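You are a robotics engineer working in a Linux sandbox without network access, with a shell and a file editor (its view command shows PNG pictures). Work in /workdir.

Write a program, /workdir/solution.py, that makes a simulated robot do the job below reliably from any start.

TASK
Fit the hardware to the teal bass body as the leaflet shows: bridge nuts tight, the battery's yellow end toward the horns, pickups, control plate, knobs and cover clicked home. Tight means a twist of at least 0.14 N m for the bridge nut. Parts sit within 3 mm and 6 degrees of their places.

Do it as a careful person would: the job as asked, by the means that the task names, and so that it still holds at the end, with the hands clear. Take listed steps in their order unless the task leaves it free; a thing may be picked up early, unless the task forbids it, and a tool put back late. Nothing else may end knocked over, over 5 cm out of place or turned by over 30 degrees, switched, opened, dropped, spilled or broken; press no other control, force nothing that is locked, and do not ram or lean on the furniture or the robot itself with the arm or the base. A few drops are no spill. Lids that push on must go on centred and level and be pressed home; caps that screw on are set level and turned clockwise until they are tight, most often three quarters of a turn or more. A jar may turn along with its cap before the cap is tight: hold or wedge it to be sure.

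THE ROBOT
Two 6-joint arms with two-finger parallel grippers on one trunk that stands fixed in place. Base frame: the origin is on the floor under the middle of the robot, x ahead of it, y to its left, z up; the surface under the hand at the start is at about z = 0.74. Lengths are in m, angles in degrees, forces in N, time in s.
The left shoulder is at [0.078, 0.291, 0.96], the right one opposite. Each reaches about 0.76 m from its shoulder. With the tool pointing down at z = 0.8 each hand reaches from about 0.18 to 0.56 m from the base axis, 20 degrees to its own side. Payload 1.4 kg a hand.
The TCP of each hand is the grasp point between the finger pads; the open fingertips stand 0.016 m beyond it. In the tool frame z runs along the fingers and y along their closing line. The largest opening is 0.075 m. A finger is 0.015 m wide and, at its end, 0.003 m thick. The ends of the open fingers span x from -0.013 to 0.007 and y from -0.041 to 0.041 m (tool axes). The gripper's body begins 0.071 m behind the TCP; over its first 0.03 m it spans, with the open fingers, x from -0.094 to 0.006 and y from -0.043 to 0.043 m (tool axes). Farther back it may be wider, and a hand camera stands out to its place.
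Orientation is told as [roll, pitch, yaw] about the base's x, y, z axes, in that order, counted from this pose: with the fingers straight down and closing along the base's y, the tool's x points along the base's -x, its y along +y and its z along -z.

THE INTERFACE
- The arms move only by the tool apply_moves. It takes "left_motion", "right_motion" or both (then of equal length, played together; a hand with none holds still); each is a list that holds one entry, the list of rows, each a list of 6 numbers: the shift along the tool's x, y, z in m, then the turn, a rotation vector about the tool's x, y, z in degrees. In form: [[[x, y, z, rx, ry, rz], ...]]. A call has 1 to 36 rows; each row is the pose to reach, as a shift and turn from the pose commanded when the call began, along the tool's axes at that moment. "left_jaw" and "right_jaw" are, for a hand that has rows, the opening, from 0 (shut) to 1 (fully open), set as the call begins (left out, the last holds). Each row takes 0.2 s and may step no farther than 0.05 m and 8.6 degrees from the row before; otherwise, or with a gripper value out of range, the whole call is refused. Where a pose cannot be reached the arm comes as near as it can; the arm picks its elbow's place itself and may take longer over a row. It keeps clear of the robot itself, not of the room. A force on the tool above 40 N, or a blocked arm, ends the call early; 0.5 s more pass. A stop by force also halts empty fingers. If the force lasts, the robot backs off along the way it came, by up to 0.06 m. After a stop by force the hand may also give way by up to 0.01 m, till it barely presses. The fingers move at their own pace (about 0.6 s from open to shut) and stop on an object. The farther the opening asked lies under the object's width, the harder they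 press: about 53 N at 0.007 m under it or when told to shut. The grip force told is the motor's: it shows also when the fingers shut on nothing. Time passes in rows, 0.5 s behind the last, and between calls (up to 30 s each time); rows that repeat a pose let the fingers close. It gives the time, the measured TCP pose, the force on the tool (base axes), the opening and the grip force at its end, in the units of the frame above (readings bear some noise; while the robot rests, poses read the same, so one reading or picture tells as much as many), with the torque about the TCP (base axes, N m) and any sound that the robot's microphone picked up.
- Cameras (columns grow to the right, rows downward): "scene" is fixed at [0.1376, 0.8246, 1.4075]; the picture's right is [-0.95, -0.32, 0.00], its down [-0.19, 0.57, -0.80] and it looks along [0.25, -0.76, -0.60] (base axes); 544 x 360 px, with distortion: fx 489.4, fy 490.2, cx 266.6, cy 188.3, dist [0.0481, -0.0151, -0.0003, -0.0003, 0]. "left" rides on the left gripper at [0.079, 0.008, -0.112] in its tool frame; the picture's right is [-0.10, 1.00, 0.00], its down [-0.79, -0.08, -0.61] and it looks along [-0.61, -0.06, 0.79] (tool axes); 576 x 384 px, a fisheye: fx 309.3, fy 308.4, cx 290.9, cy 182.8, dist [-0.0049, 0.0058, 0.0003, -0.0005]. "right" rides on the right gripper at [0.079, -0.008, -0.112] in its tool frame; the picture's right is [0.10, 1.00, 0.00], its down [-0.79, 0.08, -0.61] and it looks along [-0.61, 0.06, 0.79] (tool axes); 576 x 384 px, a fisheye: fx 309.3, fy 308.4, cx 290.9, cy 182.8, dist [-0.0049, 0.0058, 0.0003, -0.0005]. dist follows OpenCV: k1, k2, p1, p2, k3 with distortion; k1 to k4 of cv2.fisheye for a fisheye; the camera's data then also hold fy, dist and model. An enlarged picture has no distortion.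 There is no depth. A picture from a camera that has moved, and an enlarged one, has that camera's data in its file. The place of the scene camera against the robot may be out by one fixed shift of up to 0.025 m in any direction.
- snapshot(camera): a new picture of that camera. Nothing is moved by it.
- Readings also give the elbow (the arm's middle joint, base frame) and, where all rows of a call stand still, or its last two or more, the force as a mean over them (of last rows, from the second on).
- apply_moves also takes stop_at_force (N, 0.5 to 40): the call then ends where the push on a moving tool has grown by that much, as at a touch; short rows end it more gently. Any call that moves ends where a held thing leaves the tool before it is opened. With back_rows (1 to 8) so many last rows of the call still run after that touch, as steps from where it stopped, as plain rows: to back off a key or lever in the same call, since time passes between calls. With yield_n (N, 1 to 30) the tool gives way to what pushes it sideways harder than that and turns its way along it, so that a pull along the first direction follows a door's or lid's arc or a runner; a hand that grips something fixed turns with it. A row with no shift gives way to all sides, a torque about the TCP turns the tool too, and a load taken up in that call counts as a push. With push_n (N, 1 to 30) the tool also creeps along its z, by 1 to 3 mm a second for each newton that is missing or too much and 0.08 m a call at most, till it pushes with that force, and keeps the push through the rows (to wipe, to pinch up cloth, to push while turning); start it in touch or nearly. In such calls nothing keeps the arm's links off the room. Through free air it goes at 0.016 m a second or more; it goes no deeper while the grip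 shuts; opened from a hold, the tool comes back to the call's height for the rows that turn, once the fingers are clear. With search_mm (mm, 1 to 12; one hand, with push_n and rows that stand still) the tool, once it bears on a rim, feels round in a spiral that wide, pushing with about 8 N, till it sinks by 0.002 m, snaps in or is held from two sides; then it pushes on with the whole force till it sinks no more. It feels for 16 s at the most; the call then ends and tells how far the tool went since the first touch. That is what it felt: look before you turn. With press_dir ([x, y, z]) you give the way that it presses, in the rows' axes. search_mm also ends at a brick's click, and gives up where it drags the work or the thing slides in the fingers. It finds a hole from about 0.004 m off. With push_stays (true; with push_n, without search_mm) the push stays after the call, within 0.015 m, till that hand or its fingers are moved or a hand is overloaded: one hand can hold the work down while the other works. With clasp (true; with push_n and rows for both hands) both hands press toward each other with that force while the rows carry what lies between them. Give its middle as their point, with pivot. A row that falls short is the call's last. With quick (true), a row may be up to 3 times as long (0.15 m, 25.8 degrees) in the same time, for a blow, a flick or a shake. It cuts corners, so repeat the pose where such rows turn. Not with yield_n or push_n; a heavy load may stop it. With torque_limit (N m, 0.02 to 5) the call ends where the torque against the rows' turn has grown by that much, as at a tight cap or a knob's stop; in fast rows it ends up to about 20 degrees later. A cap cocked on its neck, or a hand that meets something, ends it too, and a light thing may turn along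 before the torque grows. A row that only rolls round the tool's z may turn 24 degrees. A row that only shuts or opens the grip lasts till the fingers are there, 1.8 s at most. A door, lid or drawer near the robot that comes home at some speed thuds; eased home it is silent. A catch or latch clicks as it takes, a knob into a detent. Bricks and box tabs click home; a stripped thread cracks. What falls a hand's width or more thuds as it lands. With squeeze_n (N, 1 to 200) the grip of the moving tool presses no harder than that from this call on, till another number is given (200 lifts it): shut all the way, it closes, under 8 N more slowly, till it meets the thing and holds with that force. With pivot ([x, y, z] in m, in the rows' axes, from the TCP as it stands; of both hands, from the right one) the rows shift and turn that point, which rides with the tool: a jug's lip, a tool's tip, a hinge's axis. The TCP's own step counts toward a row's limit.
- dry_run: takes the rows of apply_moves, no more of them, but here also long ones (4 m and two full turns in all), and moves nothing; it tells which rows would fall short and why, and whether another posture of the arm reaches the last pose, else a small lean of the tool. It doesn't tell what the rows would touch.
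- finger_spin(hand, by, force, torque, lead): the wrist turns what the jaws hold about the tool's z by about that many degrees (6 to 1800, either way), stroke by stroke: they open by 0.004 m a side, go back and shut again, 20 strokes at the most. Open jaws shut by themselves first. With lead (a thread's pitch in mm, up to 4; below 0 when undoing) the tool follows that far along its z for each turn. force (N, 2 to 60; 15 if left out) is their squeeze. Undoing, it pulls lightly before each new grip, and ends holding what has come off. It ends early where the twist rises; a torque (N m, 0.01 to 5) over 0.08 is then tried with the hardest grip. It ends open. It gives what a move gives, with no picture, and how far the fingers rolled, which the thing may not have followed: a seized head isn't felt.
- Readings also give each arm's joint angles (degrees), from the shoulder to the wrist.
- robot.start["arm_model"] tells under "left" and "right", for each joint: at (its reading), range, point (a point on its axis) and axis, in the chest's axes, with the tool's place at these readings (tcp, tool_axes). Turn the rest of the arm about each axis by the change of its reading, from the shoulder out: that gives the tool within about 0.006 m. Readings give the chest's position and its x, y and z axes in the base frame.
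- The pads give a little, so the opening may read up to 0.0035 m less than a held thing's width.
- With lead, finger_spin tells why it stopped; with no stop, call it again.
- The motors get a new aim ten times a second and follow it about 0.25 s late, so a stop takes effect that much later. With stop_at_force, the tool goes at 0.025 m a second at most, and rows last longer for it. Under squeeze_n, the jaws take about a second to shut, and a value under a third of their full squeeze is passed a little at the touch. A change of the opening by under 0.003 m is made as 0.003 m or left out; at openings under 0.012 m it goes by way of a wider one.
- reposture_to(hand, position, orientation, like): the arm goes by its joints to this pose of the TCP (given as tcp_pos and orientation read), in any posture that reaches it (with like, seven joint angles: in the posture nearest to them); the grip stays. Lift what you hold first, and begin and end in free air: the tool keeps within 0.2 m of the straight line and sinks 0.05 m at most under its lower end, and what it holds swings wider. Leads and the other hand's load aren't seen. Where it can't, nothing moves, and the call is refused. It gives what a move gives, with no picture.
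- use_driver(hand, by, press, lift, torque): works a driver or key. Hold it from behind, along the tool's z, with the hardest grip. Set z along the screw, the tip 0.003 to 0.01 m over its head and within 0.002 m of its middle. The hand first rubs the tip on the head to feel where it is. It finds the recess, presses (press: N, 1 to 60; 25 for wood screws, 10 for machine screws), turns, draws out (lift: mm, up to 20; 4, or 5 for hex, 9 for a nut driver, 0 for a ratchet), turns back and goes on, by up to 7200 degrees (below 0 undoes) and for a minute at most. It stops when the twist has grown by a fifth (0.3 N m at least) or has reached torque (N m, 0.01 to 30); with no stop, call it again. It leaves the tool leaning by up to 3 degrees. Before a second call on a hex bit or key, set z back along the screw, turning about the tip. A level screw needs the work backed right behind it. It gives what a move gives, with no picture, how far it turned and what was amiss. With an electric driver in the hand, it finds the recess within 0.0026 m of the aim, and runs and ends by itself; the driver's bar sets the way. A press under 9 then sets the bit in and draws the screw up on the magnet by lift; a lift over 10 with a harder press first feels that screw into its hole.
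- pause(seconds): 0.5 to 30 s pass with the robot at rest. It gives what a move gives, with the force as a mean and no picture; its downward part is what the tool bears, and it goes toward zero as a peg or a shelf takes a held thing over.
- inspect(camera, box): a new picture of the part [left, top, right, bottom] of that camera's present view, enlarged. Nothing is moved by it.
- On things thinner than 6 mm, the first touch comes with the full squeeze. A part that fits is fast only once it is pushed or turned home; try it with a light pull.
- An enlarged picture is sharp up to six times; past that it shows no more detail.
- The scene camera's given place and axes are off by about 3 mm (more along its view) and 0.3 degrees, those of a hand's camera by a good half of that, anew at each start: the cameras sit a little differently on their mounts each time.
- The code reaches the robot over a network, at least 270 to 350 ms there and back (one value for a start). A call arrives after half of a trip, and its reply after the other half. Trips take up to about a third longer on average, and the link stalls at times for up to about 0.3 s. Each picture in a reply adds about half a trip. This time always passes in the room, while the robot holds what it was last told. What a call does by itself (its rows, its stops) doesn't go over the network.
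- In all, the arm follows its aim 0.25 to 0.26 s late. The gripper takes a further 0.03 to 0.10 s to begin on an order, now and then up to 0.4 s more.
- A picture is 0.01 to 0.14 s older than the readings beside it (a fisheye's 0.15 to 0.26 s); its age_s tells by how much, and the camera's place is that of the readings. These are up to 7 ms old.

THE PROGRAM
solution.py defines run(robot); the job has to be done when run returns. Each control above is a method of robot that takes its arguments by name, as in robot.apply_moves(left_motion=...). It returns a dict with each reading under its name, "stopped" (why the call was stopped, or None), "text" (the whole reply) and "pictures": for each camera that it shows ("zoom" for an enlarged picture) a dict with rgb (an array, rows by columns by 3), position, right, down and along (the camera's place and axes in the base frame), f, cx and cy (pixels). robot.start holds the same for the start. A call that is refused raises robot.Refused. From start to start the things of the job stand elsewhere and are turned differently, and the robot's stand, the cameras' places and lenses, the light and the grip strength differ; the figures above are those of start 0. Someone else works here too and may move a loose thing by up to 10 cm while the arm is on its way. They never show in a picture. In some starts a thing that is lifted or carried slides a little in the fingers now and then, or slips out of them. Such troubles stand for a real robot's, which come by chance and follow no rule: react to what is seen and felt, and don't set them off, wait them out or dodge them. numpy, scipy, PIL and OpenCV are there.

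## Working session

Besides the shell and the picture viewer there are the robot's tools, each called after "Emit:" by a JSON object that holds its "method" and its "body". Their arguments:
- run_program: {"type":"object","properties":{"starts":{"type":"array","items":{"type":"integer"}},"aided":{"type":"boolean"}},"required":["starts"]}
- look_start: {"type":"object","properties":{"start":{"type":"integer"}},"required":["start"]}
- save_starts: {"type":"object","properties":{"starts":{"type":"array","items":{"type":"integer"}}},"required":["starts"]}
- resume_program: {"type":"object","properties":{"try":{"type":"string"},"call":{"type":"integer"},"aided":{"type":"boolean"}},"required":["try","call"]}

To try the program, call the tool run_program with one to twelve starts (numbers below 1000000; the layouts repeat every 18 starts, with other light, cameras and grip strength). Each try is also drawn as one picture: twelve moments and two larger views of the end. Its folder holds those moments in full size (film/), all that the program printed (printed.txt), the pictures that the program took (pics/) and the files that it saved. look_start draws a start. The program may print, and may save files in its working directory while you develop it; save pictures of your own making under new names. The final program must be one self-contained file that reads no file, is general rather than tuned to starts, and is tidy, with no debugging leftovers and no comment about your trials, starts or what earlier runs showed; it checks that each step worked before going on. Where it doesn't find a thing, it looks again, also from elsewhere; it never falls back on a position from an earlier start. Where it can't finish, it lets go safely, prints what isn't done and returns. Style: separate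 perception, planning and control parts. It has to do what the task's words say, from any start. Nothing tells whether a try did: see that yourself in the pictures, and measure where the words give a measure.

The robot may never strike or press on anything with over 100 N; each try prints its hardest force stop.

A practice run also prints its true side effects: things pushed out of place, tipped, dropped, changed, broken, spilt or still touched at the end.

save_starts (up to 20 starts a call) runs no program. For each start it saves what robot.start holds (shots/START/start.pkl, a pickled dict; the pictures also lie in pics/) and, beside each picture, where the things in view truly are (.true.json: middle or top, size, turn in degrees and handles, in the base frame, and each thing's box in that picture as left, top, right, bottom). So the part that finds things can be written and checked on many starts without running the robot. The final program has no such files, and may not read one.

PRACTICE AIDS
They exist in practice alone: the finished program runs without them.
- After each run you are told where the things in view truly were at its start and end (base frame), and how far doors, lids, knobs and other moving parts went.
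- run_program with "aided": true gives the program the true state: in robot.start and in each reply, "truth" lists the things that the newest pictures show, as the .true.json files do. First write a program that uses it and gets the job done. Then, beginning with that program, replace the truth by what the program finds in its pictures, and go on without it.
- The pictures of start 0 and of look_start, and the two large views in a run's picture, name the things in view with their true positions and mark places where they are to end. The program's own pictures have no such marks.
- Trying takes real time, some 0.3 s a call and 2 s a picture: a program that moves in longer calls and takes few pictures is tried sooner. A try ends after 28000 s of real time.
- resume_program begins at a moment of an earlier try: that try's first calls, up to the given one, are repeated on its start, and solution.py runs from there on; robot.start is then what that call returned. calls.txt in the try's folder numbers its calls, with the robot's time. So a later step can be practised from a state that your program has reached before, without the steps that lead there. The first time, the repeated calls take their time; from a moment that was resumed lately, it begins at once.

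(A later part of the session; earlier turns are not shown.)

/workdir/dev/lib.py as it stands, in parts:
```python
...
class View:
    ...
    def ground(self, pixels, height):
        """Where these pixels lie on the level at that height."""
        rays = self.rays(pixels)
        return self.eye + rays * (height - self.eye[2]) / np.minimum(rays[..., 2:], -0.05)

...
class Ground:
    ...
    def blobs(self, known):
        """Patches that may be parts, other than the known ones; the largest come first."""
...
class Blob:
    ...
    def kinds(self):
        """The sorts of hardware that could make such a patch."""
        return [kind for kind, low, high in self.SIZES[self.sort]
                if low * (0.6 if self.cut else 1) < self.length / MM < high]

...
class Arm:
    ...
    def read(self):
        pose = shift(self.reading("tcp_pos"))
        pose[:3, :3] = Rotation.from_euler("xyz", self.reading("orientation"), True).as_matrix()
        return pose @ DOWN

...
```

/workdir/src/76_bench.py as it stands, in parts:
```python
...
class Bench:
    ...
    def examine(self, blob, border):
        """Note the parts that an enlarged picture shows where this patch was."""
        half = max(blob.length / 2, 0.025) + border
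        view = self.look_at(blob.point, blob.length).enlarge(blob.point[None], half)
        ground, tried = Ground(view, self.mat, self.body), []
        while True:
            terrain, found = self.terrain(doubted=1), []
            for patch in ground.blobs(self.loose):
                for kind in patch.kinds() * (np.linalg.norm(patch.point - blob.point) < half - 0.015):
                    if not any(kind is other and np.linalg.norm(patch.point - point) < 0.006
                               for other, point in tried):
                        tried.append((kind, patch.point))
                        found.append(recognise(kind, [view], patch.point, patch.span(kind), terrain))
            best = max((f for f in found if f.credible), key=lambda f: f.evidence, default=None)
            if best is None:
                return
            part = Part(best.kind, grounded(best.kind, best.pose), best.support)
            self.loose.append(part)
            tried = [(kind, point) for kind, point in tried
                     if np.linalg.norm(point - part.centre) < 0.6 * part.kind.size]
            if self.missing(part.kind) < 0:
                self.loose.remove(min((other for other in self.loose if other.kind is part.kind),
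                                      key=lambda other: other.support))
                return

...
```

```bash
cd /workdir; cat src/64_grasps.py; cat dev/d_base.py dev/d_log.py dev/d_x5.py dev/build.py dev/util.py dev/mo2.py
```

```text
# ======================================================================================
# Planning: grasps, and the way of a part to its seat
# ======================================================================================

PAD = MM * np.array([(x, 0, z) for z in np.arange(14, -11, -1.3)
                     for x in np.arange(6.5, -6.9 - 0.715 * (15 - z), -1.3)])
HOVER, WIDE, NARROW, RELEASE = 0.035, 0.011, 0.006, 0.005


@dataclass
class Grasps:
    """Poses of the tool in a part's frame, the widths that they hold and how poorly."""
    tool: np.ndarray
    width: np.ndarray
    cost: np.ndarray


@cache
def grasps_of(kind):
    rows = []
    for line, width, points in kind.grips:
        asides = (0, -4, 4) if kind.size < 0.04 else (0,)
        for side, point, bite, aside in product((1, -1), points, (0.5, 3.5, 7, 12), asides):
            start = np.roll(line, 1)
            tools = (frame(np.cross(side * line, start), side * line, start, np.array(point) * MM)
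                     @ turn(Y, np.arange(0, 360, 7.5)) @ shift(aside * MM, 0, bite * MM - TIP))
            touch = kind.shape.depth(finger_points(tools, PAD, (width - 1.4) * MM)) > 0
            touch = touch.reshape(len(tools), 2, -1)
            count = touch.sum(2)
            middle = touch @ PAD / np.maximum(count, 1)[..., None]
            spread = np.sqrt((touch * ((PAD - middle[:, :, None]) ** 2).sum(-1)).sum(2)
                             / np.maximum(count, 1)).min(1)
            weight = apply(inverse(tools), kind.middle[None])[:, 0]
            lever = np.linalg.norm((weight - middle.mean(1))[:, ::2], axis=1)
            hand = np.concatenate([apply(tools, HAND_BLOCK)] + [
                finger_points(tools, np.vstack([FINGER_END, FINGER_ROOT]), (width + more) * MM)
                for more in (1, 9)], 1)
            clear = kind.shape.depth(hand).max(1) < -0.3 * MM
            depth = TIP - np.where(touch, PAD[:, 2], TIP).min(2).max(1)
            cost = ((2.5 * MM + 0.08 * lever) / np.maximum(spread, 1e-5)
                    + 4 * MM / np.maximum(depth, 1e-5))
            for k in np.flatnonzero(clear & (count.min(1) >= 8) & (cost < 3.5)):
                rows.append((tools[k], width * MM, cost[k]))
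    return Grasps(*(np.array(column) for column in zip(*rows)))


def upward(tools):
    """The steepest direction along which the fingers can come and go without sweeping sideways."""
    line = tools[..., :3, 1]
    return unit(Z - line * line[..., 2:])


def hovering(tools, height=HOVER):
    return shift(upward(tools) * height) @ tools


def stance_costs(terrain, arm, tools, opening):
    """How awkward it is to come down to each pose; infinite if it can't be done.

    Without an arm, only the hand is judged.
    """
    shape, opening = tools.shape[:-2], np.broadcast_to(opening, tools.shape[:-2]).ravel()
    tools = tools.reshape(-1, 4, 4)
    costs = (angle(tools[:, :3, 2], -Z) / 55) ** 2 + 3 * np.abs(tools[:, 2, 1])
    fits = (np.abs(tools[:, 2, 1]) < 0.55) & (tools[:, 2, 2] < 0.1)
    for height, margin in ((0, 0), (HOVER, 0.004)):
        poses, keep = hovering(tools[fits], height), np.flatnonzero(fits)
        if arm is None:
            fits[keep] = hand_fits(terrain, poses, opening[keep], margin)
        else:
            q = arm.solve(poses)
            costs[keep] += 2 / np.maximum(arm.slack(q), 1)
            fits[keep] = arm_fits(terrain, arm, q, opening[keep], margin) & (arm.slack(q) > 3)
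    costs[fits] += 0.8 * ~hand_fits(terrain, tools[fits], opening[fits], 0.002)
    return np.where(fits, costs, np.inf).reshape(shape)


def cheapest(costs, tools):
    """The least cost along the first axis, and the tool's pose that goes with it."""
    best, index = costs.argmin(0), np.arange(costs.shape[1])
    return costs[best, index], tools[best, index]


def best_stances(terrain, arm, kind, pose, spare):
    """For each grasp of a part in this pose or a twin of it, the least cost and the tool's pose."""
    grasps = grasps_of(kind)
    tools = pose @ kind.twins[:, None] @ grasps.tool
    return cheapest(stance_costs(terrain, arm, tools, grasps.width + spare), tools)


class Rest:
    """A part lying on one of its faces on open ground at the origin, and each grasp's costs there.

    It can be set down somewhat tipped about the closing line, as long as it falls onto that face.
    """

    def __init__(self, kind, up):
        grasps, hull = grasps_of(kind), kind.shape.hull - kind.middle
        self.pose = lay_down(kind, swing(up, Z), np.zeros(3))
        ground = Terrain(np.zeros(Terrain.GRID.shape, np.float32))
        self.take_cost, self.take = best_stances(ground, None, kind, self.pose, WIDE)

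        def heights(attitudes):
            return -(attitudes[..., 2, :3] @ hull.T).min(-1)

        tips = np.arange(1, 46.0)
        rising = np.diff(heights(turn(np.array([X, -X, Y, -Y])[:, None], tips) @ self.pose)) > 0
        self.unsteadiness = 0.0 if kind.round else 12 / (1 + np.cumprod(rising, 1).sum(1).min())
        tools = self.pose @ kind.twins[:, None] @ grasps.tool
        poses = self.pose @ kind.twins[(10 * np.abs(tools[..., 2, 1]) + tools[..., 2, 2]).argmin(0)]
        lines, costs, tools = (poses @ grasps.tool)[:, :3, 1], [], []
        for tip in (0, -4, 4, -8, 8, -15, 15):
            far, farther = (heights(turn(lines, share * tip) @ poses) for share in (2, 2.2))
            tipped = spin(turn(lines, tip) @ poses)
            tools.append(shift(0, 0, heights(tipped)) @ tipped @ shift(-kind.middle) @ grasps.tool)
            cost = stance_costs(ground, None, tools[-1], grasps.width + WIDE) + abs(tip) / 10
            costs.append(np.where(farther >= far, cost + self.unsteadiness, np.inf))
        self.put_cost, self.put = cheapest(np.array(costs), np.array(tools))


@cache
def rests_of(kind):
    return [Rest(kind, up) for up in kind.faces]


def free_spots(terrain, count=10):
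    """Level places on the mat and on the body, spread out and with much room about them."""
    spots, points = [], Terrain.GRID.points(0)[::3, ::3]
    for height, number in ((MAT_TOP, count - 4), (BODY_TOP, 4)):
        room = terrain.level_room(height)[::3, ::3]
        away = np.linalg.norm((points - [0.38, 0, 0]) * [1, 0.4, 0], axis=2)
        worth = np.where(room > 0.018, np.minimum(room, 0.06) - 0.15 * away, -np.inf)
        for _ in range(number):
            if np.isfinite(worth.max()):
                best = points[np.unravel_index(worth.argmax(), worth.shape)]
                worth[np.linalg.norm(points - best, axis=2) < 0.06] = -np.inf
                spots.append(best + height * Z)
    return np.array(spots).reshape(-1, 3)


def resting_places(terrain, kind, rest, spots):
    """Frames at these spots in which the part would lie well supported and clear of all else."""
    places = (shift(spots)[:, None] @ turns(24)).reshape(-1, 4, 4)
    skin = apply(rest.pose, np.vstack([kind.shape.hull, kind.shape.skin]))
    floor = places[:, 2, 3, None]
    feet = apply(places, skin[skin[:, 2] < 0.001] * 1.1 + 0.003 * unit(skin[skin[:, 2] < 0.001]))
    return places[(terrain.height(apply(places, skin), 0.01) < floor + 0.001).all(1)
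                  & (terrain.height(feet) > floor - 0.001).all(1)]


@dataclass
class Carry:
    """Take a part with the tool at one pose and bring it to another, where it then lies so."""
    cost: float
    hand: str
    grasp: np.ndarray
    width: float
    opening: float
    pick: np.ndarray
    place: np.ndarray
    rest: np.ndarray = None


def flattened(kind, pose):
    """The rotation that would put a part onto the face that it is nearest to lying on."""
    ups = (pose @ kind.twins)[:, :3, :3] @ np.transpose(kind.faces)
    return swing(max(np.swapaxes(ups, 1, 2).reshape(-1, 3), key=lambda up: up[2]), Z)


def pick_stances(terrain, arm, part, askew):
    """For each grasp of a part as it lies: the least cost, the tool's pose and the opening.

    Fingers that come down askew turn the part as they close.
    """
    kind, width = part.kind, grasps_of(part.kind).width
    ways = [(terrain, part.pose, WIDE, 0.0), (terrain, part.pose, NARROW, 1.0)]
    if askew:
        around, lean = terrain.plus([(kind.shape, part.pose)]), twist(flattened(kind, part.pose))
        yaws = (0, -15, 15, -30, 30) if kind.size > 0.04 else (0, -15, 15)
        for yaw, share in product(yaws, (0, 0.5, 1) if np.linalg.norm(lean[3:]) > 8 else (0,)):
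            rotation = turn(Z, yaw) @ untwist(share * lean)
            pose = shift(part.centre) @ rotation @ shift(-part.centre) @ part.pose
            cost = 1.5 + gap(rotation, np.eye(4))[1] / 15
            ways += [(around, pose, spare, cost) for spare in (0.016, 0.03)]
    costs, tools, openings = [], [], []
    for ground, pose, spare, extra in ways:
        openings.append(np.minimum(width + spare, OPEN))
        cost, tool = best_stances(ground, arm, kind, pose, openings[-1] - width)
        costs.append(cost + extra + grasps_of(kind).cost)
        tools.append(tool)
    costs = np.array(costs)
    return *cheapest(costs, np.array(tools)), cheapest(costs, np.array(openings))[1]


def seat_stances(terrain, arm, kind, seat):
    """For each grasp, the cost of putting the part into its seat, and the tool's pose when home."""
    raised = shift(0, 0, kind.let_go * MM)
    costs, tools = best_stances(terrain, arm, kind, raised @ seat, RELEASE)
    tools, fits = inverse(raised) @ tools, np.isfinite(costs)
    costs[fits] += 0.4 * ~hand_fits(terrain, tools[fits], grasps_of(kind).width[fits] + RELEASE)
    return 1.5 * costs, tools


def plan_carry(terrain, arms, part, seat, askew=False, extra=3.0, choice=24):
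    """The first carry on the part's best way to its seat; each further one costs so much extra.

    Where no grasp serves both ends, the part is set down in between, to be taken anew.
    """
    kind, grasps, hands = part.kind, grasps_of(part.kind), list(arms)
    seat_cost, seat_tool = map(np.array, zip(*(seat_stances(terrain, arms[hand], kind, seat)
                                               for hand in hands)))
    pick_cost, pick_tool, opening = map(np.array, zip(*(
        pick_stances(terrain, arms[hand], part, askew) for hand in hands)))

    def carry(cost, h, g, place, rest=None):
        return Carry(cost, hands[h], grasps.tool[g], grasps.width[g], opening[h, g],
                     pick_tool[h, g], place, rest)

    def shortlist(costs):
        order = np.argsort(costs, axis=1)[:, :choice]
        return [(h, row[np.isfinite(costs[h, row])]) for h, row in enumerate(order)]

    h, g = np.unravel_index((pick_cost + seat_cost).argmin(), pick_cost.shape)
    best = carry((pick_cost + seat_cost)[h, g], h, g, seat_tool[h, g])
    if best.cost <= pick_cost.min() + seat_cost.min() + extra + 1:
        return best

    rests, onward = rests_of(kind), seat_cost
    for _ in range(3):
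        for rest in rests:
            remaining = (rest.take_cost + grasps.cost + onward).min() + extra
            onward = np.minimum(onward, rest.put_cost + remaining + 1)
    spots = free_spots(terrain)
    for rest in rests:
        places = resting_places(terrain, kind, rest, spots)
        second = np.full(len(places), np.inf)
        for h, gs in shortlist(rest.take_cost + grasps.cost + onward):
            costs = stance_costs(terrain, arms[hands[h]], places[:, None] @ rest.take[gs],
                                 grasps.width[gs] + WIDE) + grasps.cost[gs] + onward[h, gs]
            second = np.minimum(second, costs.min(1, initial=np.inf) + extra)
        places, second = places[np.isfinite(second)], second[np.isfinite(second)]
        for h, gs in shortlist(pick_cost + rest.put_cost):
            tools = places[:, None] @ rest.put[gs]
            bare = (angle(rest.put[gs, :3, 2], -Z) / 55) ** 2
            costs = (stance_costs(terrain, arms[hands[h]], tools, grasps.width[gs] + WIDE)
                     + pick_cost[h, gs] + rest.put_cost[gs] - bare + second[:, None])
            if costs.size and costs.min() < best.cost:
                n, k = np.unravel_index(costs.argmin(), costs.shape)
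                best = carry(costs[n, k], h, gs[k], tools[n, k], places[n] @ rest.pose)
    return best


import pickle,time,sys,os,glob,json
np.set_printoptions(suppress=True,precision=2,linewidth=190)
KINDS={k.name:k for k in LEAFLET_ORDER}
TRUE_NAMES={'bass bridge':BRIDGE,'string saddle':SADDLE,'bass battery':BATTERY,'wide pickup':WIDE_PICKUP,'slim pickup':SLIM_PICKUP,'bridge nut':NUT,'control plate':PLATE,'dome knob':KNOB,'battery cover':COVER}
def mm6(p): return twist(p)*[1e3,1e3,1e3,1,1,1]
class Dev:
    """robot wrapper that counts calls"""
    def __init__(s,robot,start=None,n=0): s._r=robot;s.start=start or robot.start;s.Refused=robot.Refused;s.n=n;s.truth=None
    def __getattr__(s,name):
        def f(**k):
            s.n+=1;r=getattr(s._r,name)(**k)
            if r.get('truth'): s.truth=r['truth']
            return r
        return f
def skey(r): return '%.1f_%s'%(r['time'],'_'.join('%d'%round(1e4*x) for x in list(r['left_tcp_pos'])+list(r['right_tcp_pos'])))
class P(pickle.Pickler):
    def persistent_id(s,o):
        if isinstance(o,Kind): return ('kind',o.name)
        if isinstance(o,Dev): return ('robot',)
        if isinstance(o,Terrain): return ('none',)
        if isinstance(o,Shape):
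            for n,x in dict(globals(),**{'F%d'%i:f for i,f in FINGERS.items()}).items():
                if x is o: return ('shape',n)
        if isinstance(o,type) and o.__name__ in globals() and globals()[o.__name__] is o: return ('shape',o.__name__)
class U(pickle.Unpickler):
    def persistent_load(s,p):
        if p[0]=='kind': return KINDS[p[1]]
        if p[0]=='robot': return s.robot
        if p[0]=='shape': return dict(globals(),**{'F%d'%i:f for i,f in FINGERS.items()})[p[1]]
def checkpoint(b,label,extra=None):
    r=b.link.robot;b.link.call('pause',seconds=.5)
    with open('/workdir/dev/states/%s.pkl'%skey(b.link.readings),'wb') as f:
        pickle.dump((r.start,r.n),f);P(f).dump((b,extra))
    print('CHECKPOINT',label,'call',r.n,'t',b.link.readings['time'])
def restore(robot):
    key=np.array(skey(robot.start).split('_'),float)
    if key[0]<1: return None,None
    fs=sorted(glob.glob('/workdir/dev/states/*.pkl'),key=os.path.getmtime)[::-1]
    d=[np.abs(np.array(os.path.basename(f)[:-4].split('_'),float)-key).sum() for f in fs];p=fs[int(np.argmin(d))];print('restore',skey(robot.start),p,min(d))
    with open(p,'rb') as f:
        start,n=pickle.load(f);u=U(f);u.robot=Dev(robot,start,n);b,extra=u.load()
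    b.link.readings=robot.start;b.settle(b.body,b.mat);return b,extra
def layout_truth(start):
    best=None
    for s in range(18):
        d={}
        for c in ['scene','left','right']:
            for t in json.load(open(f'/workdir/shots/{s}/pics/000_{c}.true.json'))['things']: d[(t['name'],tuple(t['centre']))]=t
        tr=start['truth'];tr=tr['things'] if isinstance(tr,dict) else tr
        n=sum((t['name'],tuple(t['centre'])) in d for t in tr)
        if best is None or n>best[0]: best=(n,list(d.values()))
    return best[1]
def truth_parts(b,things):
    t=[t for t in things if t['name']=='bass body'][0]
    fix=b.body@shift(-.0016,-.0029,-.0095)@inverse(shift(*t['centre'][:2],.7825)@turn(Z,t['yaw']));out=[]
    for t in things:
        if t['name'] in TRUE_NAMES:
            k=TRUE_NAMES[t['name']];out.append(Part(k,fix@shift(t['centre'])@turn(Z,t['yaw'])@turn(X,t['tilt'])@shift(-k.middle)))
    return out
def pic(name,v,items,blockers=()):
    im=(255*(v.rgb/255)**.8).astype(np.uint8).copy();cols=[(255,0,255),(0,255,0),(255,60,0),(0,160,255)]
    for k,(shape,pose) in enumerate(items):
        Q=apply(pose,shape.edges(apply(inverse(pose),v.eye)).points);Q=Q[v.shows(Q,0,blockers)]
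        for p in v.project(Q): cv2.circle(im,(int(p[0]*16),int(p[1]*16)),14,cols[k%4],-1,cv2.LINE_AA,4)
    pic.n=getattr(pic,'n',0)+1
    pickle.dump(({k:x for k,x in vars(v).items() if k not in('cache','blockers')},[p for _,p in v.blockers],[p for _,p in items]),open('v_%03d_%s.pkl'%(pic.n,name),'wb'))
    cv2.putText(im,name,(3,20),0,.7,(255,255,0),2);cv2.imwrite('o_%03d_%s.png'%(pic.n,name),im[...,::-1])
def brief(r):
    t=r['text'];keep=[l for l in t.split('\n') if not any(l.startswith(x) for x in('left','right','chest','time','truth'))]
    return ' / '.join(keep)[:300]
T0=time.time();ME={}
def tt(): return '[%d|%d]'%(ME['b'].link.robot.n,time.time()-T0)
def wrap(cls,name,after=None,before=None):
    f=getattr(cls,name) if not isinstance(cls,dict) else cls[name]
    def g(*a,**k):
        x=before(*a,**k) if before else None
        r=f(*a,**k)
        if after: after(r,x,*a,**k)
        return r
    cls.__setitem__(name,g) if isinstance(cls,dict) else setattr(cls,name,g)
LAST={}
wrap(Arm,'enlarge',lambda r,x,*a,**k:LAST.update(view=r))
wrap(globals(),'fit_shape',lambda r,x,shape,*a,**k:LAST.update({shape:r}))
def p3(v,n=1): return '('+' '.join('%.*f'%(n,x) for x in v)+')'
def desc(p): return '%s %s T%d s%.2f'%(p.kind.name,p3(p.centre*1e3,0),angle(p.pose[:3,2],Z),p.support)
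def pit(t): return int(round(np.degrees(np.arcsin(t[2,0]))))
wrap(Link,'call',lambda r,x,s,c,**k:(r.get('stopped') or 'heard' in r['text']) and print('   !',tt(),r.get('stopped') or '',[l for l in r['text'].split('\n') if l.startswith('heard')]))
def a_exam(r,x,b,blob,*a):
    new=[p for p in b.loose if p not in x];pic('ex',LAST['view'],[(p.kind.shape,p.pose) for p in new])
    if VERBOSE: print('  exam',blob.sort,p3(blob.point*1e3,0),int(blob.length*1e3),[desc(p) for p in new])
    ME['exams']=ME.get('exams',0)+1
wrap(Bench,'examine',a_exam,lambda b,*a:list(b.loose))
def a_rec(r,x,*a): LAST['found']=r
wrap(globals(),'recognise',a_rec)
def a_study(r,x,b,part):
    f=LAST['found'];print('  study',tt(),desc(part),'n',len(f.views),'sup %.2f col %.2f sure %.1f'%(f.support,f.colour,min(f.sureness,9)))
    pic('study',f.views[-1],[(part.kind.shape,f.poses[-1])])
wrap(Bench,'study',a_study)
wrap(Fitter,'plan',lambda c,x,*a:print('  plan',tt(),c.hand,'c%.1f w%.0f o%.0f %d>%d'%(c.cost,c.width*1e3,c.opening*1e3,pit(c.pick),pit(c.place)),'' if c.rest is None else 'rest '+p3(c.rest[:3,3]*1e3,0)))
def a_sight(r,x,f,arm,part):
    print('  sight',p3((apply(r,part.kind.middle)-part.centre)*1e3),'%.1f deg'%part.kind.turn_between(r,part.pose),'sup %.2f'%LAST[part.kind.shape].support);pic('sight',LAST['view'],[(part.kind.shape,r)])
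wrap(Fitter,'sight',a_sight)
def a_refit(r,x,h,view,play,*a):
    LAST['refit']='held %s %.2f'%(p3(mm6(h.grip@inverse(x))),r.support)
    if play>.35: print('  '+LAST['refit'],'w%.1f'%(h.arm.opening*1e3));pic('held',view,[(h.kind.shape,r.pose)])
wrap(Hold,'refit',a_refit,lambda h,*a:h.grip)
def a_aim(r,x,f,n):
    seat,v=r;h=f.hold;k=h.kind;d=mm6(h.pose@inverse(seat));d[:3]=(h.pose-seat)[:3,3]*1e3-[0,0,k.entry]
    print('   aim off',p3(d),LAST['refit'],'seat',p3((seat-f.bench.body@k.seat(n))[:3,3]*1e3),'%.2f'%LAST[BODY].support,'%.2f'%LAST[k.host.shape].support if k.host else '')
    pic('aim',v,[(BODY,LAST[BODY].pose),(k.shape,h.pose)]+([(k.host.shape,LAST[k.host.shape].pose)] if k.host else []))
wrap(Fitter,'aim',a_aim)
wrap(Arm,'bear_down',lambda r,x,arm,tool,point,force:print('   bear',force,p3((arm.tool-tool)[:3,3]*1e3),'%.1f deg'%gap(arm.tool,tool)[1],'F',p3(arm.reading('force'),0)))
def a_meas(r,x,f,arm,part,n):
    tr=[t for t in f.bench.link.robot.truth or [] if TRUE_NAMES.get(t['name']) is part.kind and np.linalg.norm(np.array(t['centre'])-part.centre)<.015]
    print('  measure',tt(),'%.1f'%(r*1e3),[(t['centre'],t['tilt']) for t in tr]);pic('meas',LAST['view'],[(part.kind.shape,shift(0,0,r)@LAST['seat'])],[(BODY_BLOCK,f.bench.body,0)])
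wrap(Fitter,'measure',a_meas);wrap(Fitter,'see_seat',lambda r,*a:LAST.update(seat=r))
Fitter.note=lambda s,*a:print('   stroke %.0f %.2f %.2f'%a[:3],s.bench.arms['left'].opening,a[3] or '')
VERBOSE=True
import traceback
def run(robot):
    b,x=restore(robot)
    if b is None: b=Bench(Dev(robot));ME['b']=b;b.set_up()
    ME['b']=b
    if not hasattr(b,'clutter'): b.clutter=np.zeros(Terrain.GRID.shape,np.float32)
    if not b.loose and not b.fitted:
        b.find_parts(b.floor());print('missing',{k.name:b.missing(k) for k in LEAFLET_ORDER if b.missing(k)},'exams',ME['exams'],tt());checkpoint(b,'inventory')
    f=Fitter(b)
    for k in LEAFLET_ORDER:
        for n in range(sum(p.kind is k for p in b.fitted),len(k.seats)):
            print('==',k.name,n)
            try: f.fit(k,n)
            except Exception as e:
                print('FAILED',tt(),repr(e));isinstance(e,Trouble) or traceback.print_exc(file=sys.stdout);pic('fail',LAST['view'],[]);return
            checkpoint(b,k.name)
import glob,sys
parts=sorted(glob.glob('/workdir/src/*.py'))
text=''.join(open(p).read() for p in parts).rstrip()+'\n'
open('/workdir/dev/lib.py','w').write(text)
if len(sys.argv)>1:
    extra='' if sys.argv[1]=='final' else '\n\n'+''.join(open(f'/workdir/dev/{a}').read() for a in sys.argv[1:])
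    open('/workdir/solution.py','w').write(text+extra)
import pickle,json,cv2,numpy as np,time
from lib import *
np.set_printoptions(suppress=True,precision=2,linewidth=170)
def save(p,im): cv2.imwrite(p,np.ascontiguousarray(im[...,::-1]))
def tile(ims,cols,size=None):
    if size: ims=[cv2.resize(i,size,interpolation=cv2.INTER_AREA) for i in ims]
    ims=list(ims)
    while len(ims)%cols: ims.append(ims[0]*0)
    return np.vstack([np.hstack(ims[i:i+cols]) for i in range(0,len(ims),cols)])
def overlay(v,items,scale=1,gamma=.8,text=None,crop=None,blockers=()):
    im=cv2.resize((255*(v.rgb/255)**gamma).astype(np.uint8),None,fx=scale,fy=scale,interpolation=cv2.INTER_CUBIC)
    cols=[(255,0,255),(0,255,0),(255,60,0),(0,160,255)]
    for k,(shape,pose) in enumerate(items):
        P=apply(pose,shape.edges(apply(inverse(pose),v.eye)).points);P=P[v.shows(P,0,blockers)]
        for p in (v.project(P)+.5)*scale-.5: cv2.circle(im,(int(p[0]*16),int(p[1]*16)),10,cols[k%4],-1,cv2.LINE_AA,4)
    if text: cv2.putText(im,text,(3,18),0,.6,(255,255,0),2)
    return im
def rectify(v,F,xr,yr,res):
    xs=np.arange(xr[0],xr[1],res);ys=np.arange(yr[1],yr[0],-res)
    X_,Y_=np.meshgrid(xs,ys);P=apply(F,np.stack([X_,Y_,0*X_],-1))
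    return cv2.remap(v.rgb,v.project(P).astype(np.float32),None,cv2.INTER_LINEAR)
def grid(im,xr,yr,res,step=0.02):
    im=im.copy()
    for x in np.arange(np.ceil(xr[0]/step)*step,xr[1],step):
        u=int(round((x-xr[0])/res));cv2.line(im,(u,0),(u,im.shape[0]),(255,0,255),1);cv2.putText(im,'%d'%round(x*1000),(u+2,12),0,.4,(255,255,0))
    for y in np.arange(np.ceil(yr[0]/step)*step,yr[1],step):
        u=int(round((yr[1]-y)/res));cv2.line(im,(0,u),(im.shape[1],u),(255,0,255),1);cv2.putText(im,'%d'%round(y*1000),(2,u-2),0,.4,(255,255,0))
    return im
def start_of(s): return pickle.load(open(f'/workdir/shots/{s%18}/start.pkl','rb'))
def truth_of(s):
    d={}
    for c in ['scene','left','right']:
        for t in json.load(open(f'/workdir/shots/{s%18}/pics/000_{c}.true.json'))['things']: d[(t['name'],tuple(t['centre']))]=t
    return list(d.values())
def read_pose(r,h):
    T=shift(r[h+'_tcp_pos']);T[:3,:3]=Rotation.from_euler('xyz',r[h+'_orientation'],degrees=True).as_matrix();return T@DOWN
def refine_params(make,p0,groups,sig=None,iters=3,span=.8,verbose=True):
    """groups: list of [views, pose, prior(6x6), blockers]; fits shape parameters (mm) and poses together"""
    from scipy.spatial import cKDTree
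    names=list(p0);p=np.array([p0[k] for k in names],float);first=p.copy()
    sg=np.array([(sig or {}).get(k,2.) for k in names])
    for g in groups: g.append(g[1].copy()) if len(g)==4 else None
    for it in range(iters):
        shape=make(**dict(zip(names,p)));alts=[make(**dict(zip(names,p+.1*e))) for e in np.eye(len(p))]
        H=np.diag(sg**-2.);b=(first-p)/sg**2;sup=[]
        for g in groups:
            views,pose,prior,bl,guess=g
            f=fit_shape(shape,guess,views,prior,(span*1.5,span),blockers=bl,start=pose);g[1]=pose=f.pose;sup.append(f.support)
            Js=[];rs=[];ws=[]
            for v in views:
                m=match_edges(v,shape,pose,span*MM,pose[:3,3],bl)
                if not m: continue
                def dist(sh):
                    e=sh.edges(apply(inverse(pose),v.eye));P=apply(pose,e.points);uv=v.project(P);t=unit(v.project(P+1e-4*e.along@pose[:3,:3].T)-uv)
                    n=t[:,::-1]*[1,-1];sc=v.scale(pose[:3,3])*sh.step*2
                    key=lambda uv,n:np.c_[uv,sc*(n[:,0]**2-n[:,1]**2),sc*2*n[:,0]*n[:,1]]
                    d,i=cKDTree(key(uv,n)).query(key(m.pixels,m.normal))
                    return ((uv[i]-m.pixels)*n[i]).sum(1)*np.sign((n[i]*m.normal).sum(1))
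                D=np.array([dist(a) for a in alts]).T/.1;D[abs(D)>2*MM*v.scale(pose[:3,3])]=0
                o=m.strength*np.exp(-.5*(m.offset/(max(2.5*m.grain,.3*span*MM*v.scale(pose[:3,3]))))**2);k=o.argmax(1);i=np.arange(len(k))
                Js.append(np.c_[D,m.slope]);rs.append(m.offset[i,k]);ws.append(o[i,k]*m.weight/m.grain**2)
            if not Js: continue
            J=np.vstack(Js);r=np.concatenate(rs);w=np.concatenate(ws);A=(J*w[:,None]).T@J;c=J.T@(w*r);n=len(p)
            dm=np.r_[pose[:3,3]-guess[:3,3],np.radians(twist(pose@inverse(guess))[3:])]
            A[n:,n:]+=prior;c[n:]-=prior@dm;S=A[:n,n:]@np.linalg.inv(A[n:,n:])
            H+=A[:n,:n]-S@A[n:,:n];b+=c[:n]-S@c[n:]
        p+=np.linalg.solve(H,b)
    if verbose: print('support %.2f'%np.mean(sup),' '.join('%s=%.2f(%.2f)'%(k,v,s) for k,v,s in zip(names,p,np.sqrt(np.diag(np.linalg.inv(H))))))
    return dict(zip(names,p))
def hand_view(pic,r,h,kin=None,mount=np.eye(4),opening=None):
    v=View(pic);A=read_pose(r,h);C=mount@inverse(A)@v.pose
    v.hand,v.read=h,A;v.local=C
    v.pose=(kin.true_pose(A) if kin else A)@C
    v.blockers=[(s,inverse(C)@p) for s,p in hand_solids(r[h+'_width'])]
    return v
def unstrip(d):
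    v=View.__new__(View);v.__dict__.update(d);v.cache={}
    v.blockers=[(s,inverse(v.local)@p) for s,p in hand_solids(OPEN)];return v
import glob
def logs(pattern): return {int(p.split('start')[1].split('/')[0]):pickle.load(open(p,'rb')) for p in sorted(glob.glob(f'/workdir/runs/{pattern}_start*/log.pkl'))}
def loadv(path):
    d,bl,items=pickle.load(open(path,'rb'));v=View.__new__(View);v.__dict__.update(d);v.cache={}
    v.blockers=list(zip([FINGERS[1],FINGERS[-1],RAILS],bl));return v,items
import sys,glob,cv2,numpy as np
fs=[f for p in sys.argv[3:] for f in sorted(glob.glob(p))];n=int(sys.argv[1]);s=int(sys.argv[2])
ims=[]
for f in fs:
    i=cv2.imread(f);k=s/max(i.shape[:2]);i=cv2.resize(i,None,fx=k,fy=k,interpolation=cv2.INTER_AREA);o=np.zeros((s,s,3),np.uint8);o[:i.shape[0],:i.shape[1]]=i[:s,:s];ims.append(o)
while len(ims)%n: ims.append(ims[0]*0)
cv2.imwrite('/tmp/a.png',np.vstack([np.hstack(ims[i:i+n]) for i in range(0,len(ims),n)]));print(len(fs))
```

```bash
cd /workdir; python3 - <<'E'
p='src/76_bench.py';s=open(p).read()
s=s.replace('''            for patch in ground.blobs(self.loose):
                for kind in patch.kinds() * (np.linalg.norm(patch.point - blob.point) < half - 0.015):
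''','''            patches = [patch for patch in ground.blobs(self.loose)
                       if np.linalg.norm(patch.point - blob.point) < half - 0.015]
            for patch in patches:
                for kind in patch.kinds():
''')
open(p,'w').write(s)
E
python3 dev/build.py d_base.py d_log.py d_x5.py
```

```text
(no output)
```

Emit:
{"method": "resume_program", "body": {"try": "030_start31", "call": 74, "aided": true}}

```text
start 31: the program ran to its end; ended at 2823 s after 1382 calls; force stops 0; side effects: bb saddle3 is still touched; picture: runs/033_start31/film.png
truly, at the start (base frame, m): bass body middle [0.446, -0.08, 0.782], turned -94.0 degrees; bass bridge middle [0.399, 0.195, 0.757], turned -94.0 degrees; string saddle middle [0.554, 0.243, 0.762], turned 95.0 degrees; string saddle middle [0.336, 0.293, 0.762], turned -92.0 degrees; string saddle middle [0.595, 0.244, 0.762], turned 80.0 degrees; string saddle middle [0.656, 0.15, 0.762], turned 46.0 degrees; bass battery middle [0.557, -0.354, 0.765], turned -4.0 degrees; wide pickup middle [0.358, -0.376, 0.768], turned -89.0 degrees; slim pickup middle [0.658, -0.411, 0.762], turned -159.0 degrees; bridge nut middle [0.295, 0.188, 0.747], turned -107.0 degrees; bridge nut middle [0.479, 0.324, 0.751], turned -14.0 degrees; control plate middle [0.356, -0.469, 0.766], turned -156.0 degrees; dome knob middle [0.506, -0.336, 0.761], turned -94.0 degrees; dome knob middle [0.276, -0.382, 0.761], turned -177.0 degrees; dome knob middle [0.497, -0.47, 0.761], turned -119.0 degrees; battery cover middle [0.461, -0.338, 0.758], turned 85.0 degrees
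truly, at the end (base frame, m): bass body middle [0.446, -0.08, 0.782], turned -94.0 degrees; bass bridge middle [0.458, 0.064, 0.797], turned -94.0 degrees; string saddle middle [0.554, 0.243, 0.762], turned 95.0 degrees; string saddle middle [0.595, 0.244, 0.762], turned 80.0 degrees; string saddle middle [0.436, 0.054, 0.817], turned 87.0 degrees; bass battery middle [0.557, -0.354, 0.765], turned -4.0 degrees; wide pickup middle [0.452, -0.026, 0.788], turned -94.0 degrees; slim pickup middle [0.447, -0.106, 0.788], turned -94.0 degrees; bridge nut middle [0.403, 0.057, 0.81], turned 96.0 degrees; bridge nut middle [0.511, 0.05, 0.81], turned -91.0 degrees; control plate middle [0.356, -0.469, 0.766], turned -156.0 degrees; dome knob middle [0.506, -0.336, 0.761], turned -94.0 degrees; dome knob middle [0.276, -0.382, 0.761], turned -177.0 degrees; dome knob middle [0.497, -0.47, 0.761], turned -119.0 degrees; battery cover middle [0.461, -0.338, 0.758], turned 85.0 degrees; bass board middle [0.556, -0.089, 0.746], turned -94.0 degrees
rew by the amount asked; the commanded pose is now the measured one
   ! [1345|1104] stopped in row 4 (left hand): the torque grew by the amount asked; the commanded pose is now the measured one []
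   stroke 2494 -0.07 0.26 0.0211 stopped in row 4 (left hand): the torque grew by the amount asked; the commanded pose is now the measured one
  measure [1350|1107] 0.1 [([0.511, 0.05, 0.81], 0)]
CHECKPOINT bridge nut call 1351 t 2650.1
== saddle 0
  study [1358|1113] saddle (656 151 762) T0 s0.54 n 2 sup 0.62 col 1.00 sure 2.0
  plan [1358|1115] left c2.9 w16 o27 -37>-38 
  sight (-0.3 -0.1 -0.4) 0.5 deg sup 0.61
  held (0.0 0.0 -0.2 0.0 1.6 0.0) 0.66 w14.8
   aim off (-0.4 3.2 9.9 0.1 4.4 -0.2) held (-0.3 0.0 0.3 0.0 4.2 0.0) 0.64 seat (-1.6 -1.9 0.1) 0.69 0.74
   aim off (-1.2 -0.1 5.1 0.8 5.5 -0.1) held (-0.6 -0.1 0.5 -0.3 5.9 0.3) 0.65 seat (-1.1 -1.4 0.4) 0.69 0.72
   aim off (1.4 -0.3 -1.8 -0.0 -0.3 0.0) held (-0.1 0.2 -0.1 -0.1 0.2 0.1) 0.52 seat (-2.0 -0.4 -0.5) 0.64 0.71
   aim off (2.6 -0.6 -0.2 0.0 -0.7 -0.2) held (0.4 1.0 0.4 0.1 0.3 0.3) 0.50 seat (-2.5 -0.7 -0.6) 0.68 0.70
   aim off (0.5 0.0 -0.7 -0.3 -0.6 0.6) held (0.2 -0.6 0.2 -0.0 0.2 -0.3) 0.48 seat (-2.5 -1.4 -1.0) 0.68 0.73
   aim off (5.1 -6.0 1.1 -1.3 -1.4 -0.2) held (0.1 0.2 0.2 0.2 -0.0 -0.1) 0.55 seat (-4.4 0.3 -0.7) 0.67 0.72
   aim off (0.3 0.5 -0.8 -0.9 -0.8 0.4) held (-0.4 -0.5 -0.0 0.0 -0.1 -0.3) 0.47 seat (-4.3 0.2 -0.8) 0.69 0.67
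   aim off (-1.3 0.2 -0.4 -0.2 -1.1 -0.1) held (0.4 0.4 0.1 0.1 -0.2 0.1) 0.50 seat (-3.5 1.6 -0.9) 0.69 0.72
   aim off (1.7 -0.7 1.1 -0.2 -1.0 0.1) held (-0.0 0.0 0.2 -0.2 0.2 0.2) 0.48 seat (-3.5 1.4 -1.0) 0.70 0.72
   aim off (-0.0 -0.2 -0.3 -0.6 -0.7 0.5) held (-0.1 -0.9 -0.1 -0.3 0.1 -0.2) 0.50 seat (-4.2 0.2 -0.9) 0.69 0.70
   aim off (3.1 -4.3 1.0 -1.2 -1.7 -0.3) held (-0.1 0.7 0.1 0.2 0.1 0.1) 0.50 seat (-4.5 0.3 -1.1) 0.70 0.72
   aim off (0.8 0.4 -0.7 -1.5 -1.2 0.5) held (-0.5 -0.3 -0.2 0.2 0.0 -0.4) 0.48 seat (-5.4 -1.0 -0.5) 0.69 0.68
   aim off (-0.6 0.1 -0.2 -0.3 -0.2 -0.2) held (0.5 0.6 0.6 0.1 1.1 0.2) 0.42 seat (-5.2 -1.0 -0.9) 0.69 0.68
   aim off (0.6 -0.2 0.3 -0.6 -1.5 0.1) held (-0.1 -0.4 -0.1 -0.1 -0.0 -0.0) 0.44 seat (-4.6 0.0 -0.8) 0.68 0.70
   aim off (-4.7 -0.0 -0.0 -0.8 -1.1 0.3) held (-0.1 -0.4 -0.0 -0.1 0.0 -0.0) 0.43 seat (-2.0 -1.0 -1.5) 0.64 0.61
   aim off (3.3 -0.9 0.6 -0.0 -1.6 -0.4) held (-0.0 0.6 -0.1 -0.2 0.0 0.5) 0.46 seat (-4.5 0.5 -1.1) 0.69 0.67
FAILED [1456|1189] Trouble('the saddle does not enter its seat')
```

```bash
cd /workdir; sed 's/stopped in row/st/; s/: the torque grew by the amount asked; the commanded pose is now the measured one//' runs/033_start31/printed.txt | grep -v "^   ! .*st [0-9]* (.* hand) \[\]" | cut -c1-200 | head -190
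```

```text
restore 199.4_5150_2717_8861_1800_-4499_9751 /workdir/dev/states/199.4_5150_2717_8860_1800_-4496_9752.pkl 5.0
  exam broken (663 -411 760) 124 ['slim pickup (659 -409 762) T89 s0.82']
  exam broken (361 -474 760) 119 ['control plate (357 -466 766) T61 s0.69']
  exam blue (556 -351 760) 52 ['battery (557 -351 765) T0 s0.71']
  exam pale (506 -336 760) 27 ['battery cover (460 -335 759) T1 s0.86']
  exam pale (493 -466 760) 25 ['knob (497 -467 762) T0 s0.64']
  exam pale (332 -379 760) 156 ['wide pickup (358 -373 768) T0 s0.88', 'knob (275 -379 762) T0 s0.77']
  exam pale (255 -490 760) 114 []
  exam pale (263 -465 760) 75 []
  exam pale (320 -73 760) 70 []
  exam pale (500 -246 760) 31 []
  exam pale (324 -217 760) 27 []
  exam pale (390 -224 760) 21 []
  exam pale (264 -419 760) 13 []
  exam broken (398 196 760) 138 ['bridge (396 196 758) T0 s0.82']
  exam pale (658 153 760) 43 ['saddle (655 150 762) T0 s0.54']
  exam yellow (330 297 760) 26 ['saddle (333 295 762) T0 s0.62']
  exam pale (593 248 760) 25 ['saddle (554 247 762) T1 s0.59', 'saddle (595 248 762) T1 s0.51']
  exam pale (299 190 760) 24 ['bridge nut (292 190 747) T1 s0.58']
  exam pale (477 327 760) 22 ['bridge nut (475 326 752) T88 s0.65']
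  exam pale (550 -560 760) 51 []
  exam yellow (546 427 760) 39 []
  exam yellow (466 -597 760) 14 []
  exam yellow (673 423 760) 17 []
  exam yellow (657 422 760) 8 []
  exam yellow (717 438 760) 23 []
  exam pale (803 441 760) 29 []
  exam pale (510 464 760) 10 []
missing {'knob': np.int64(1)} exams 27 [159|184]
CHECKPOINT inventory call 160 t 485.5
== wide pickup 0
  study [167|191] wide pickup (358 -374 768) T1 s0.88 n 2 sup 0.79 col 0.96 sure 2.4
  plan [167|191] right c1.7 w36 o47 -7>-8 
  sight (0.8 -0.5 0.6) 1.0 deg sup 0.85
  held (-0.2 -0.5 -1.0 0.1 0.2 -0.2) 0.86 w35.4
   aim off (-2.7 -1.3 9.7 0.2 0.5 0.5) held (-0.3 0.0 0.2 -0.3 0.4 0.0) 0.71 seat (1.2 0.2 0.3) 0.84 
   aim off (1.5 -0.8 2.5 0.2 -0.7 -0.3) held (0.2 0.1 -0.0 -0.3 -0.6 0.1) 0.69 seat (0.4 1.5 0.7) 0.86 
   aim off (0.1 -0.2 -8.1 -0.4 0.3 0.2) held (-0.3 -0.1 0.3 0.3 0.3 -0.2) 0.82 seat (0.1 1.5 0.2) 0.84 
   bear 10 (-0.4 0.2 -1.4) 0.2 deg F (-1 -1 10)
   bear 18 (0.1 -1.3 -3.1) 0.4 deg F (0 0 18)
   ! [190|207]  ['heard: snap']
   bear 26 (-2.2 -1.0 -6.2) 0.9 deg F (0 -0 24)
  measure [196|211] -0.1 [([0.452, -0.027, 0.788], 0)]
CHECKPOINT wide pickup call 197 t 554.8
== slim pickup 0
  study [204|219] slim pickup (658 -409 762) T90 s0.82 n 2 sup 0.74 col 0.99 sure 1.9
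  plan [204|222] right c10.8 w32 o43 -45>45 rest (365 -285 797)
  sight (0.2 1.6 1.9) 0.2 deg sup 0.82
  held (0.0 -0.3 0.3 0.2 -0.4 0.2) 0.55 w31.3
  held (-1.5 -0.1 0.6 0.0 0.2 0.3) 0.79 w31.3
  plan [219|233] right c3.9 w20 o31 30>-60 
  sight (0.4 2.1 1.2) 0.3 deg sup 0.80
  held (-0.4 0.1 -0.1 0.1 0.3 -0.3) 0.84 w19.2
   aim off (-4.1 -4.1 7.8 -0.6 1.6 0.0) held (0.8 -0.0 0.3 -0.0 -0.3 -0.0) 0.55 seat (-1.0 1.0 0.7) 0.79 
   aim off (-1.2 1.0 3.2 0.0 0.8 0.1) held (0.7 0.1 0.2 -0.0 0.7 0.1) 0.50 seat (-0.5 0.1 0.8) 0.76 
   aim off (-1.2 -0.2 -10.7 0.0 0.2 0.1) held (0.4 -0.1 0.1 -0.1 0.3 -0.1) 0.50 seat (0.0 0.2 1.0) 0.87 
   bear 10 (-0.6 0.6 -2.9) 0.2 deg F (-2 -1 9)
   bear 18 (-3.3 0.4 -6.4) 1.1 deg F (-1 -1 16)
   ! [243|251] st 10 (right hand): the arm was blocked (hand on something outside); the commanded pose is now the measured one []
   bear 26 (0.4 0.2 -0.3) 1.4 deg F (-4 -4 6)
  measure [249|255] 1.3 [([0.447, -0.107, 0.789], 0)]
   bear 10 (0.4 2.4 -0.4) 0.4 deg F (-1 -0 9)
   ! [256|259]  ['heard: snap']
   bear 18 (-0.3 1.6 -2.7) 0.6 deg F (-0 -0 17)
  measure [260|262] 0.0 [([0.447, -0.107, 0.788], 0)]
CHECKPOINT slim pickup call 261 t 684.7
== bridge 0
  study [270|270] bridge (397 196 758) T0 s0.82 n 2 sup 0.62 col 0.99 sure 9.0
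  plan [270|270] left c1.6 w48 o59 -7>-8 
  sight (0.3 1.4 0.1) 0.3 deg sup 0.81
  held (0.4 0.5 -0.2 -0.2 0.0 0.0) 0.77 w47.8
   aim off (-0.5 1.4 9.1 0.4 0.2 -0.0) held (0.2 0.1 -0.3 0.0 -0.1 0.1) 0.78 seat (0.1 -0.4 0.2) 0.79 
   aim off (-1.0 0.8 1.0 0.3 0.3 -0.0) held (-0.4 -0.2 0.2 -0.0 -0.0 -0.0) 0.79 seat (0.3 -1.1 0.6) 0.78 
   aim off (0.6 -0.4 -3.6 -0.2 -0.6 0.2) held (0.4 -0.0 0.3 -0.0 -0.0 -0.0) 0.80 seat (0.0 -0.8 0.2) 0.78 
   bear 5 (0.3 0.4 -1.0) 0.3 deg F (-3 2 1)
  measure [298|289] -0.1 [([0.459, 0.063, 0.797], 0)]
CHECKPOINT bridge call 299 t 752.4
== bridge nut 0
  study [308|301] bridge nut (293 190 747) T1 s0.58 n 3 sup 0.62 col 0.80 sure 9.0
  plan [308|305] left c1.8 w24 o35 -6>-7 
  sight (-0.4 -0.7 1.4) 1.0 deg sup 0.59
  held (-1.0 0.0 0.3 0.0 2.1 -0.0) 0.66 w22.7
   aim off (-1.0 -2.4 13.1 0.2 -0.0 -0.0) held (-0.3 -0.6 -0.6 0.1 -0.0 0.0) 0.68 seat (1.1 -0.4 0.8) 0.78 
   aim off (0.0 -1.4 3.7 -0.2 -0.1 0.0) held (0.0 0.2 0.5 -0.2 -0.1 -0.0) 0.69 seat (0.0 0.1 0.4) 0.87 
   aim off (-0.4 -0.7 -4.5 -1.3 0.4 -0.0) held (0.1 0.2 1.0 0.1 -1.0 -0.0) 0.72 seat (-0.2 0.2 0.4) 0.88 
   bear 3 (-0.5 -0.5 -0.9) 0.4 deg F (2 -0 5)
  measure [338|326] 6.4 [([0.404, 0.056, 0.816], 0)]
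   stroke 145 -0.05 0.10 0.0221 
   stroke 290 -0.02 0.06 0.0227 
   stroke 435 -0.02 0.11 0.0226 
   stroke 580 -0.03 0.09 0.0211 
   stroke 725 0.01 0.08 0.0211 
   stroke 870 0.03 -0.06 0.0211 
   stroke 1015 -0.01 0.04 0.0211 
   stroke 1160 -0.02 0.05 0.0211 
   stroke 1305 0.01 0.03 0.0211 
   stroke 1470 -0.02 0.01 0.0211 st 9 (left hand)
   stroke 1486 -0.05 -0.07 0.0211 st 5 (left hand)
   stroke 1505 -0.03 -0.03 0.0212 st 5 (left hand)
   stroke 1526 -0.01 -0.09 0.0212 st 6 (left hand)
   stroke 1550 -0.02 -0.04 0.0212 st 6 (left hand)
   stroke 1575 -0.03 0.01 0.0211 st 6 (left hand)
   stroke 1601 -0.03 0.03 0.0211 st 7 (left hand)
   stroke 1605 0.00 -0.13 0.0228 st 3 (left hand)
   stroke 1633 0.01 -0.09 0.0212 st 7 (left hand)
   stroke 1635 0.02 -0.09 0.0227 st 3 (left hand)
   stroke 1638 -0.02 -0.03 0.0228 st 3 (left hand)
   stroke 1640 -0.01 0.03 0.0227 st 3 (left hand)
   stroke 1670 0.08 -0.08 0.0211 st 8 (left hand)
   stroke 1671 0.02 -0.03 0.0227 st 3 (left hand)
   stroke 1673 0.00 -0.08 0.0227 st 2 (left hand)
   stroke 1675 0.02 -0.08 0.0227 st 2 (left hand)
   stroke 1676 0.00 -0.04 0.0226 st 2 (left hand)
   stroke 1678 0.00 -0.09 0.0227 st 3 (left hand)
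   stroke 1678 0.01 -0.02 0.0227 st 2 (left hand)
   stroke 1682 0.05 -0.13 0.0227 st 3 (left hand)
   stroke 1683 0.05 -0.08 0.0227 st 3 (left hand)
   stroke 1686 0.01 -0.04 0.0227 st 3 (left hand)
   stroke 1687 -0.02 0.01 0.0227 st 2 (left hand)
   stroke 1689 0.03 -0.09 0.0227 st 3 (left hand)
   stroke 1691 -0.02 -0.04 0.0227 st 3 (left hand)
   stroke 1692 0.00 -0.09 0.0227 st 2 (left hand)
   stroke 1693 -0.01 0.02 0.0226 st 3 (left hand)
   stroke 1695 -0.02 -0.01 0.0226 st 2 (left hand)
   stroke 1696 0.04 -0.07 0.0226 st 2 (left hand)
   stroke 1697 -0.02 0.09 0.0226 st 2 (left hand)
   stroke 1698 0.01 -0.09 0.0227 st 2 (left hand)
   stroke 1700 0.06 -0.08 0.0226 st 3 (left hand)
   stroke 1702 0.05 -0.11 0.0227 st 3 (left hand)
   stroke 1704 0.07 -0.11 0.0227 st 3 (left hand)
   stroke 1705 0.00 0.06 0.0226 st 2 (left hand)
   stroke 1706 0.00 0.00 0.0226 st 3 (left hand)
   stroke 1707 -0.01 0.01 0.0226 st 2 (left hand)
   stroke 1709 0.02 -0.07 0.0226 st 2 (left hand)
   stroke 1710 -0.04 0.01 0.0226 st 2 (left hand)
   stroke 1711 0.03 -0.10 0.0226 st 2 (left hand)
   stroke 1712 0.03 -0.05 0.0226 st 2 (left hand)
   stroke 1713 -0.01 -0.02 0.0226 st 2 (left hand)
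   stroke 1714 0.06 -0.05 0.0226 st 2 (left hand)
   stroke 1715 -0.01 0.05 0.0226 st 2 (left hand)
   stroke 1716 0.02 -0.01 0.0226 st 2 (left hand)
   stroke 1717 0.02 -0.05 0.0226 st 2 (left hand)
   stroke 1717 0.01 -0.05 0.0226 st 2 (left hand)
   stroke 1718 -0.04 -0.02 0.0226 st 2 (left hand)
   stroke 1719 0.03 -0.07 0.0226 st 2 (left hand)
   stroke 1720 -0.05 0.06 0.0226 st 2 (left hand)
   stroke 1721 -0.01 -0.05 0.0226 st 2 (left hand)
   stroke 1722 0.04 -0.13 0.0226 st 2 (left hand)
   stroke 1723 -0.05 0.09 0.0226 st 2 (left hand)
   stroke 1724 -0.03 0.05 0.0226 st 2 (left hand)
   stroke 1725 -0.01 0.04 0.0226 st 2 (left hand)
   stroke 1726 0.00 -0.02 0.0226 st 2 (left hand)
   stroke 1727 0.05 -0.08 0.0226 st 2 (left hand)
   stroke 1727 0.01 -0.04 0.0226 st 2 (left hand)
   stroke 1728 -0.01 0.01 0.0226 st 3 (left hand)
   stroke 1730 0.03 -0.01 0.0226 st 3 (left hand)
   stroke 1731 0.10 -0.04 0.0226 st 2 (left hand)
   stroke 1732 -0.04 0.01 0.0226 st 2 (left hand)
   stroke 1733 0.01 0.10 0.0223 st 2 (left hand)
   stroke 1733 -0.02 0.03 0.0226 st 2 (left hand)
   stroke 1734 -0.06 0.10 0.0224 st 2 (left hand)
   stroke 1734 -0.07 0.17 0.0224 st 2 (left hand)
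   stroke 1735 0.03 -0.01 0.0224 st 2 (left hand)
   stroke 1735 0.00 0.08 0.0224 st 2 (left hand)
   stroke 1736 -0.01 0.00 0.0224 st 2 (left hand)
   stroke 1737 -0.04 0.09 0.0224 st 2 (left hand)
   stroke 1737 0.05 -0.04 0.0224 st 3 (left hand)
   stroke 1738 0.07 -0.05 0.0224 st 2 (left hand)
   stroke 1739 0.03 -0.01 0.0224 st 2 (left hand)
   stroke 1740 -0.03 0.01 0.0224 st 2 (left hand)
   stroke 1740 0.09 -0.03 0.0224 st 2 (left hand)
   stroke 1741 -0.02 0.06 0.0223 st 2 (left hand)
   stroke 1741 0.00 -0.01 0.0223 st 2 (left hand)
   stroke 1741 0.01 0.13 0.0222 st 2 (left hand)
   stroke 1742 0.04 -0.01 0.0224 st 2 (left hand)
   stroke 1742 0.01 0.08 0.0223 st 2 (left hand)
   stroke 1743 -0.03 0.08 0.0224 st 2 (left hand)
   stroke 1744 0.03 0.04 0.0224 st 2 (left hand)
   stroke 1744 0.05 -0.03 0.0223 st 2 (left hand)
   stroke 1745 0.02 0.04 0.0223 st 2 (left hand)
   stroke 1745 -0.01 0.20 0.0221 st 2 (left hand)
   stroke 1746 0.02 0.00 0.0223 st 2 (left hand)
   stroke 1747 0.04 0.00 0.0223 st 2 (left hand)
   stroke 1747 -0.02 0.23 0.0222 st 2 (left hand)
  measure [899|717] 0.9 [([0.404, 0.057, 0.81], 0)]
CHECKPOINT bridge nut call 900 t 1810.3
== bridge nut 1
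  study [909|730] bridge nut (477 327 752) T90 s0.65 n 3 sup 0.62 col 0.90 sure 9.0
  plan [909|735] left c7.5 w24 o54 23>-68 
  sight (0.5 -0.6 -0.3) 0.6 deg sup 0.75
```

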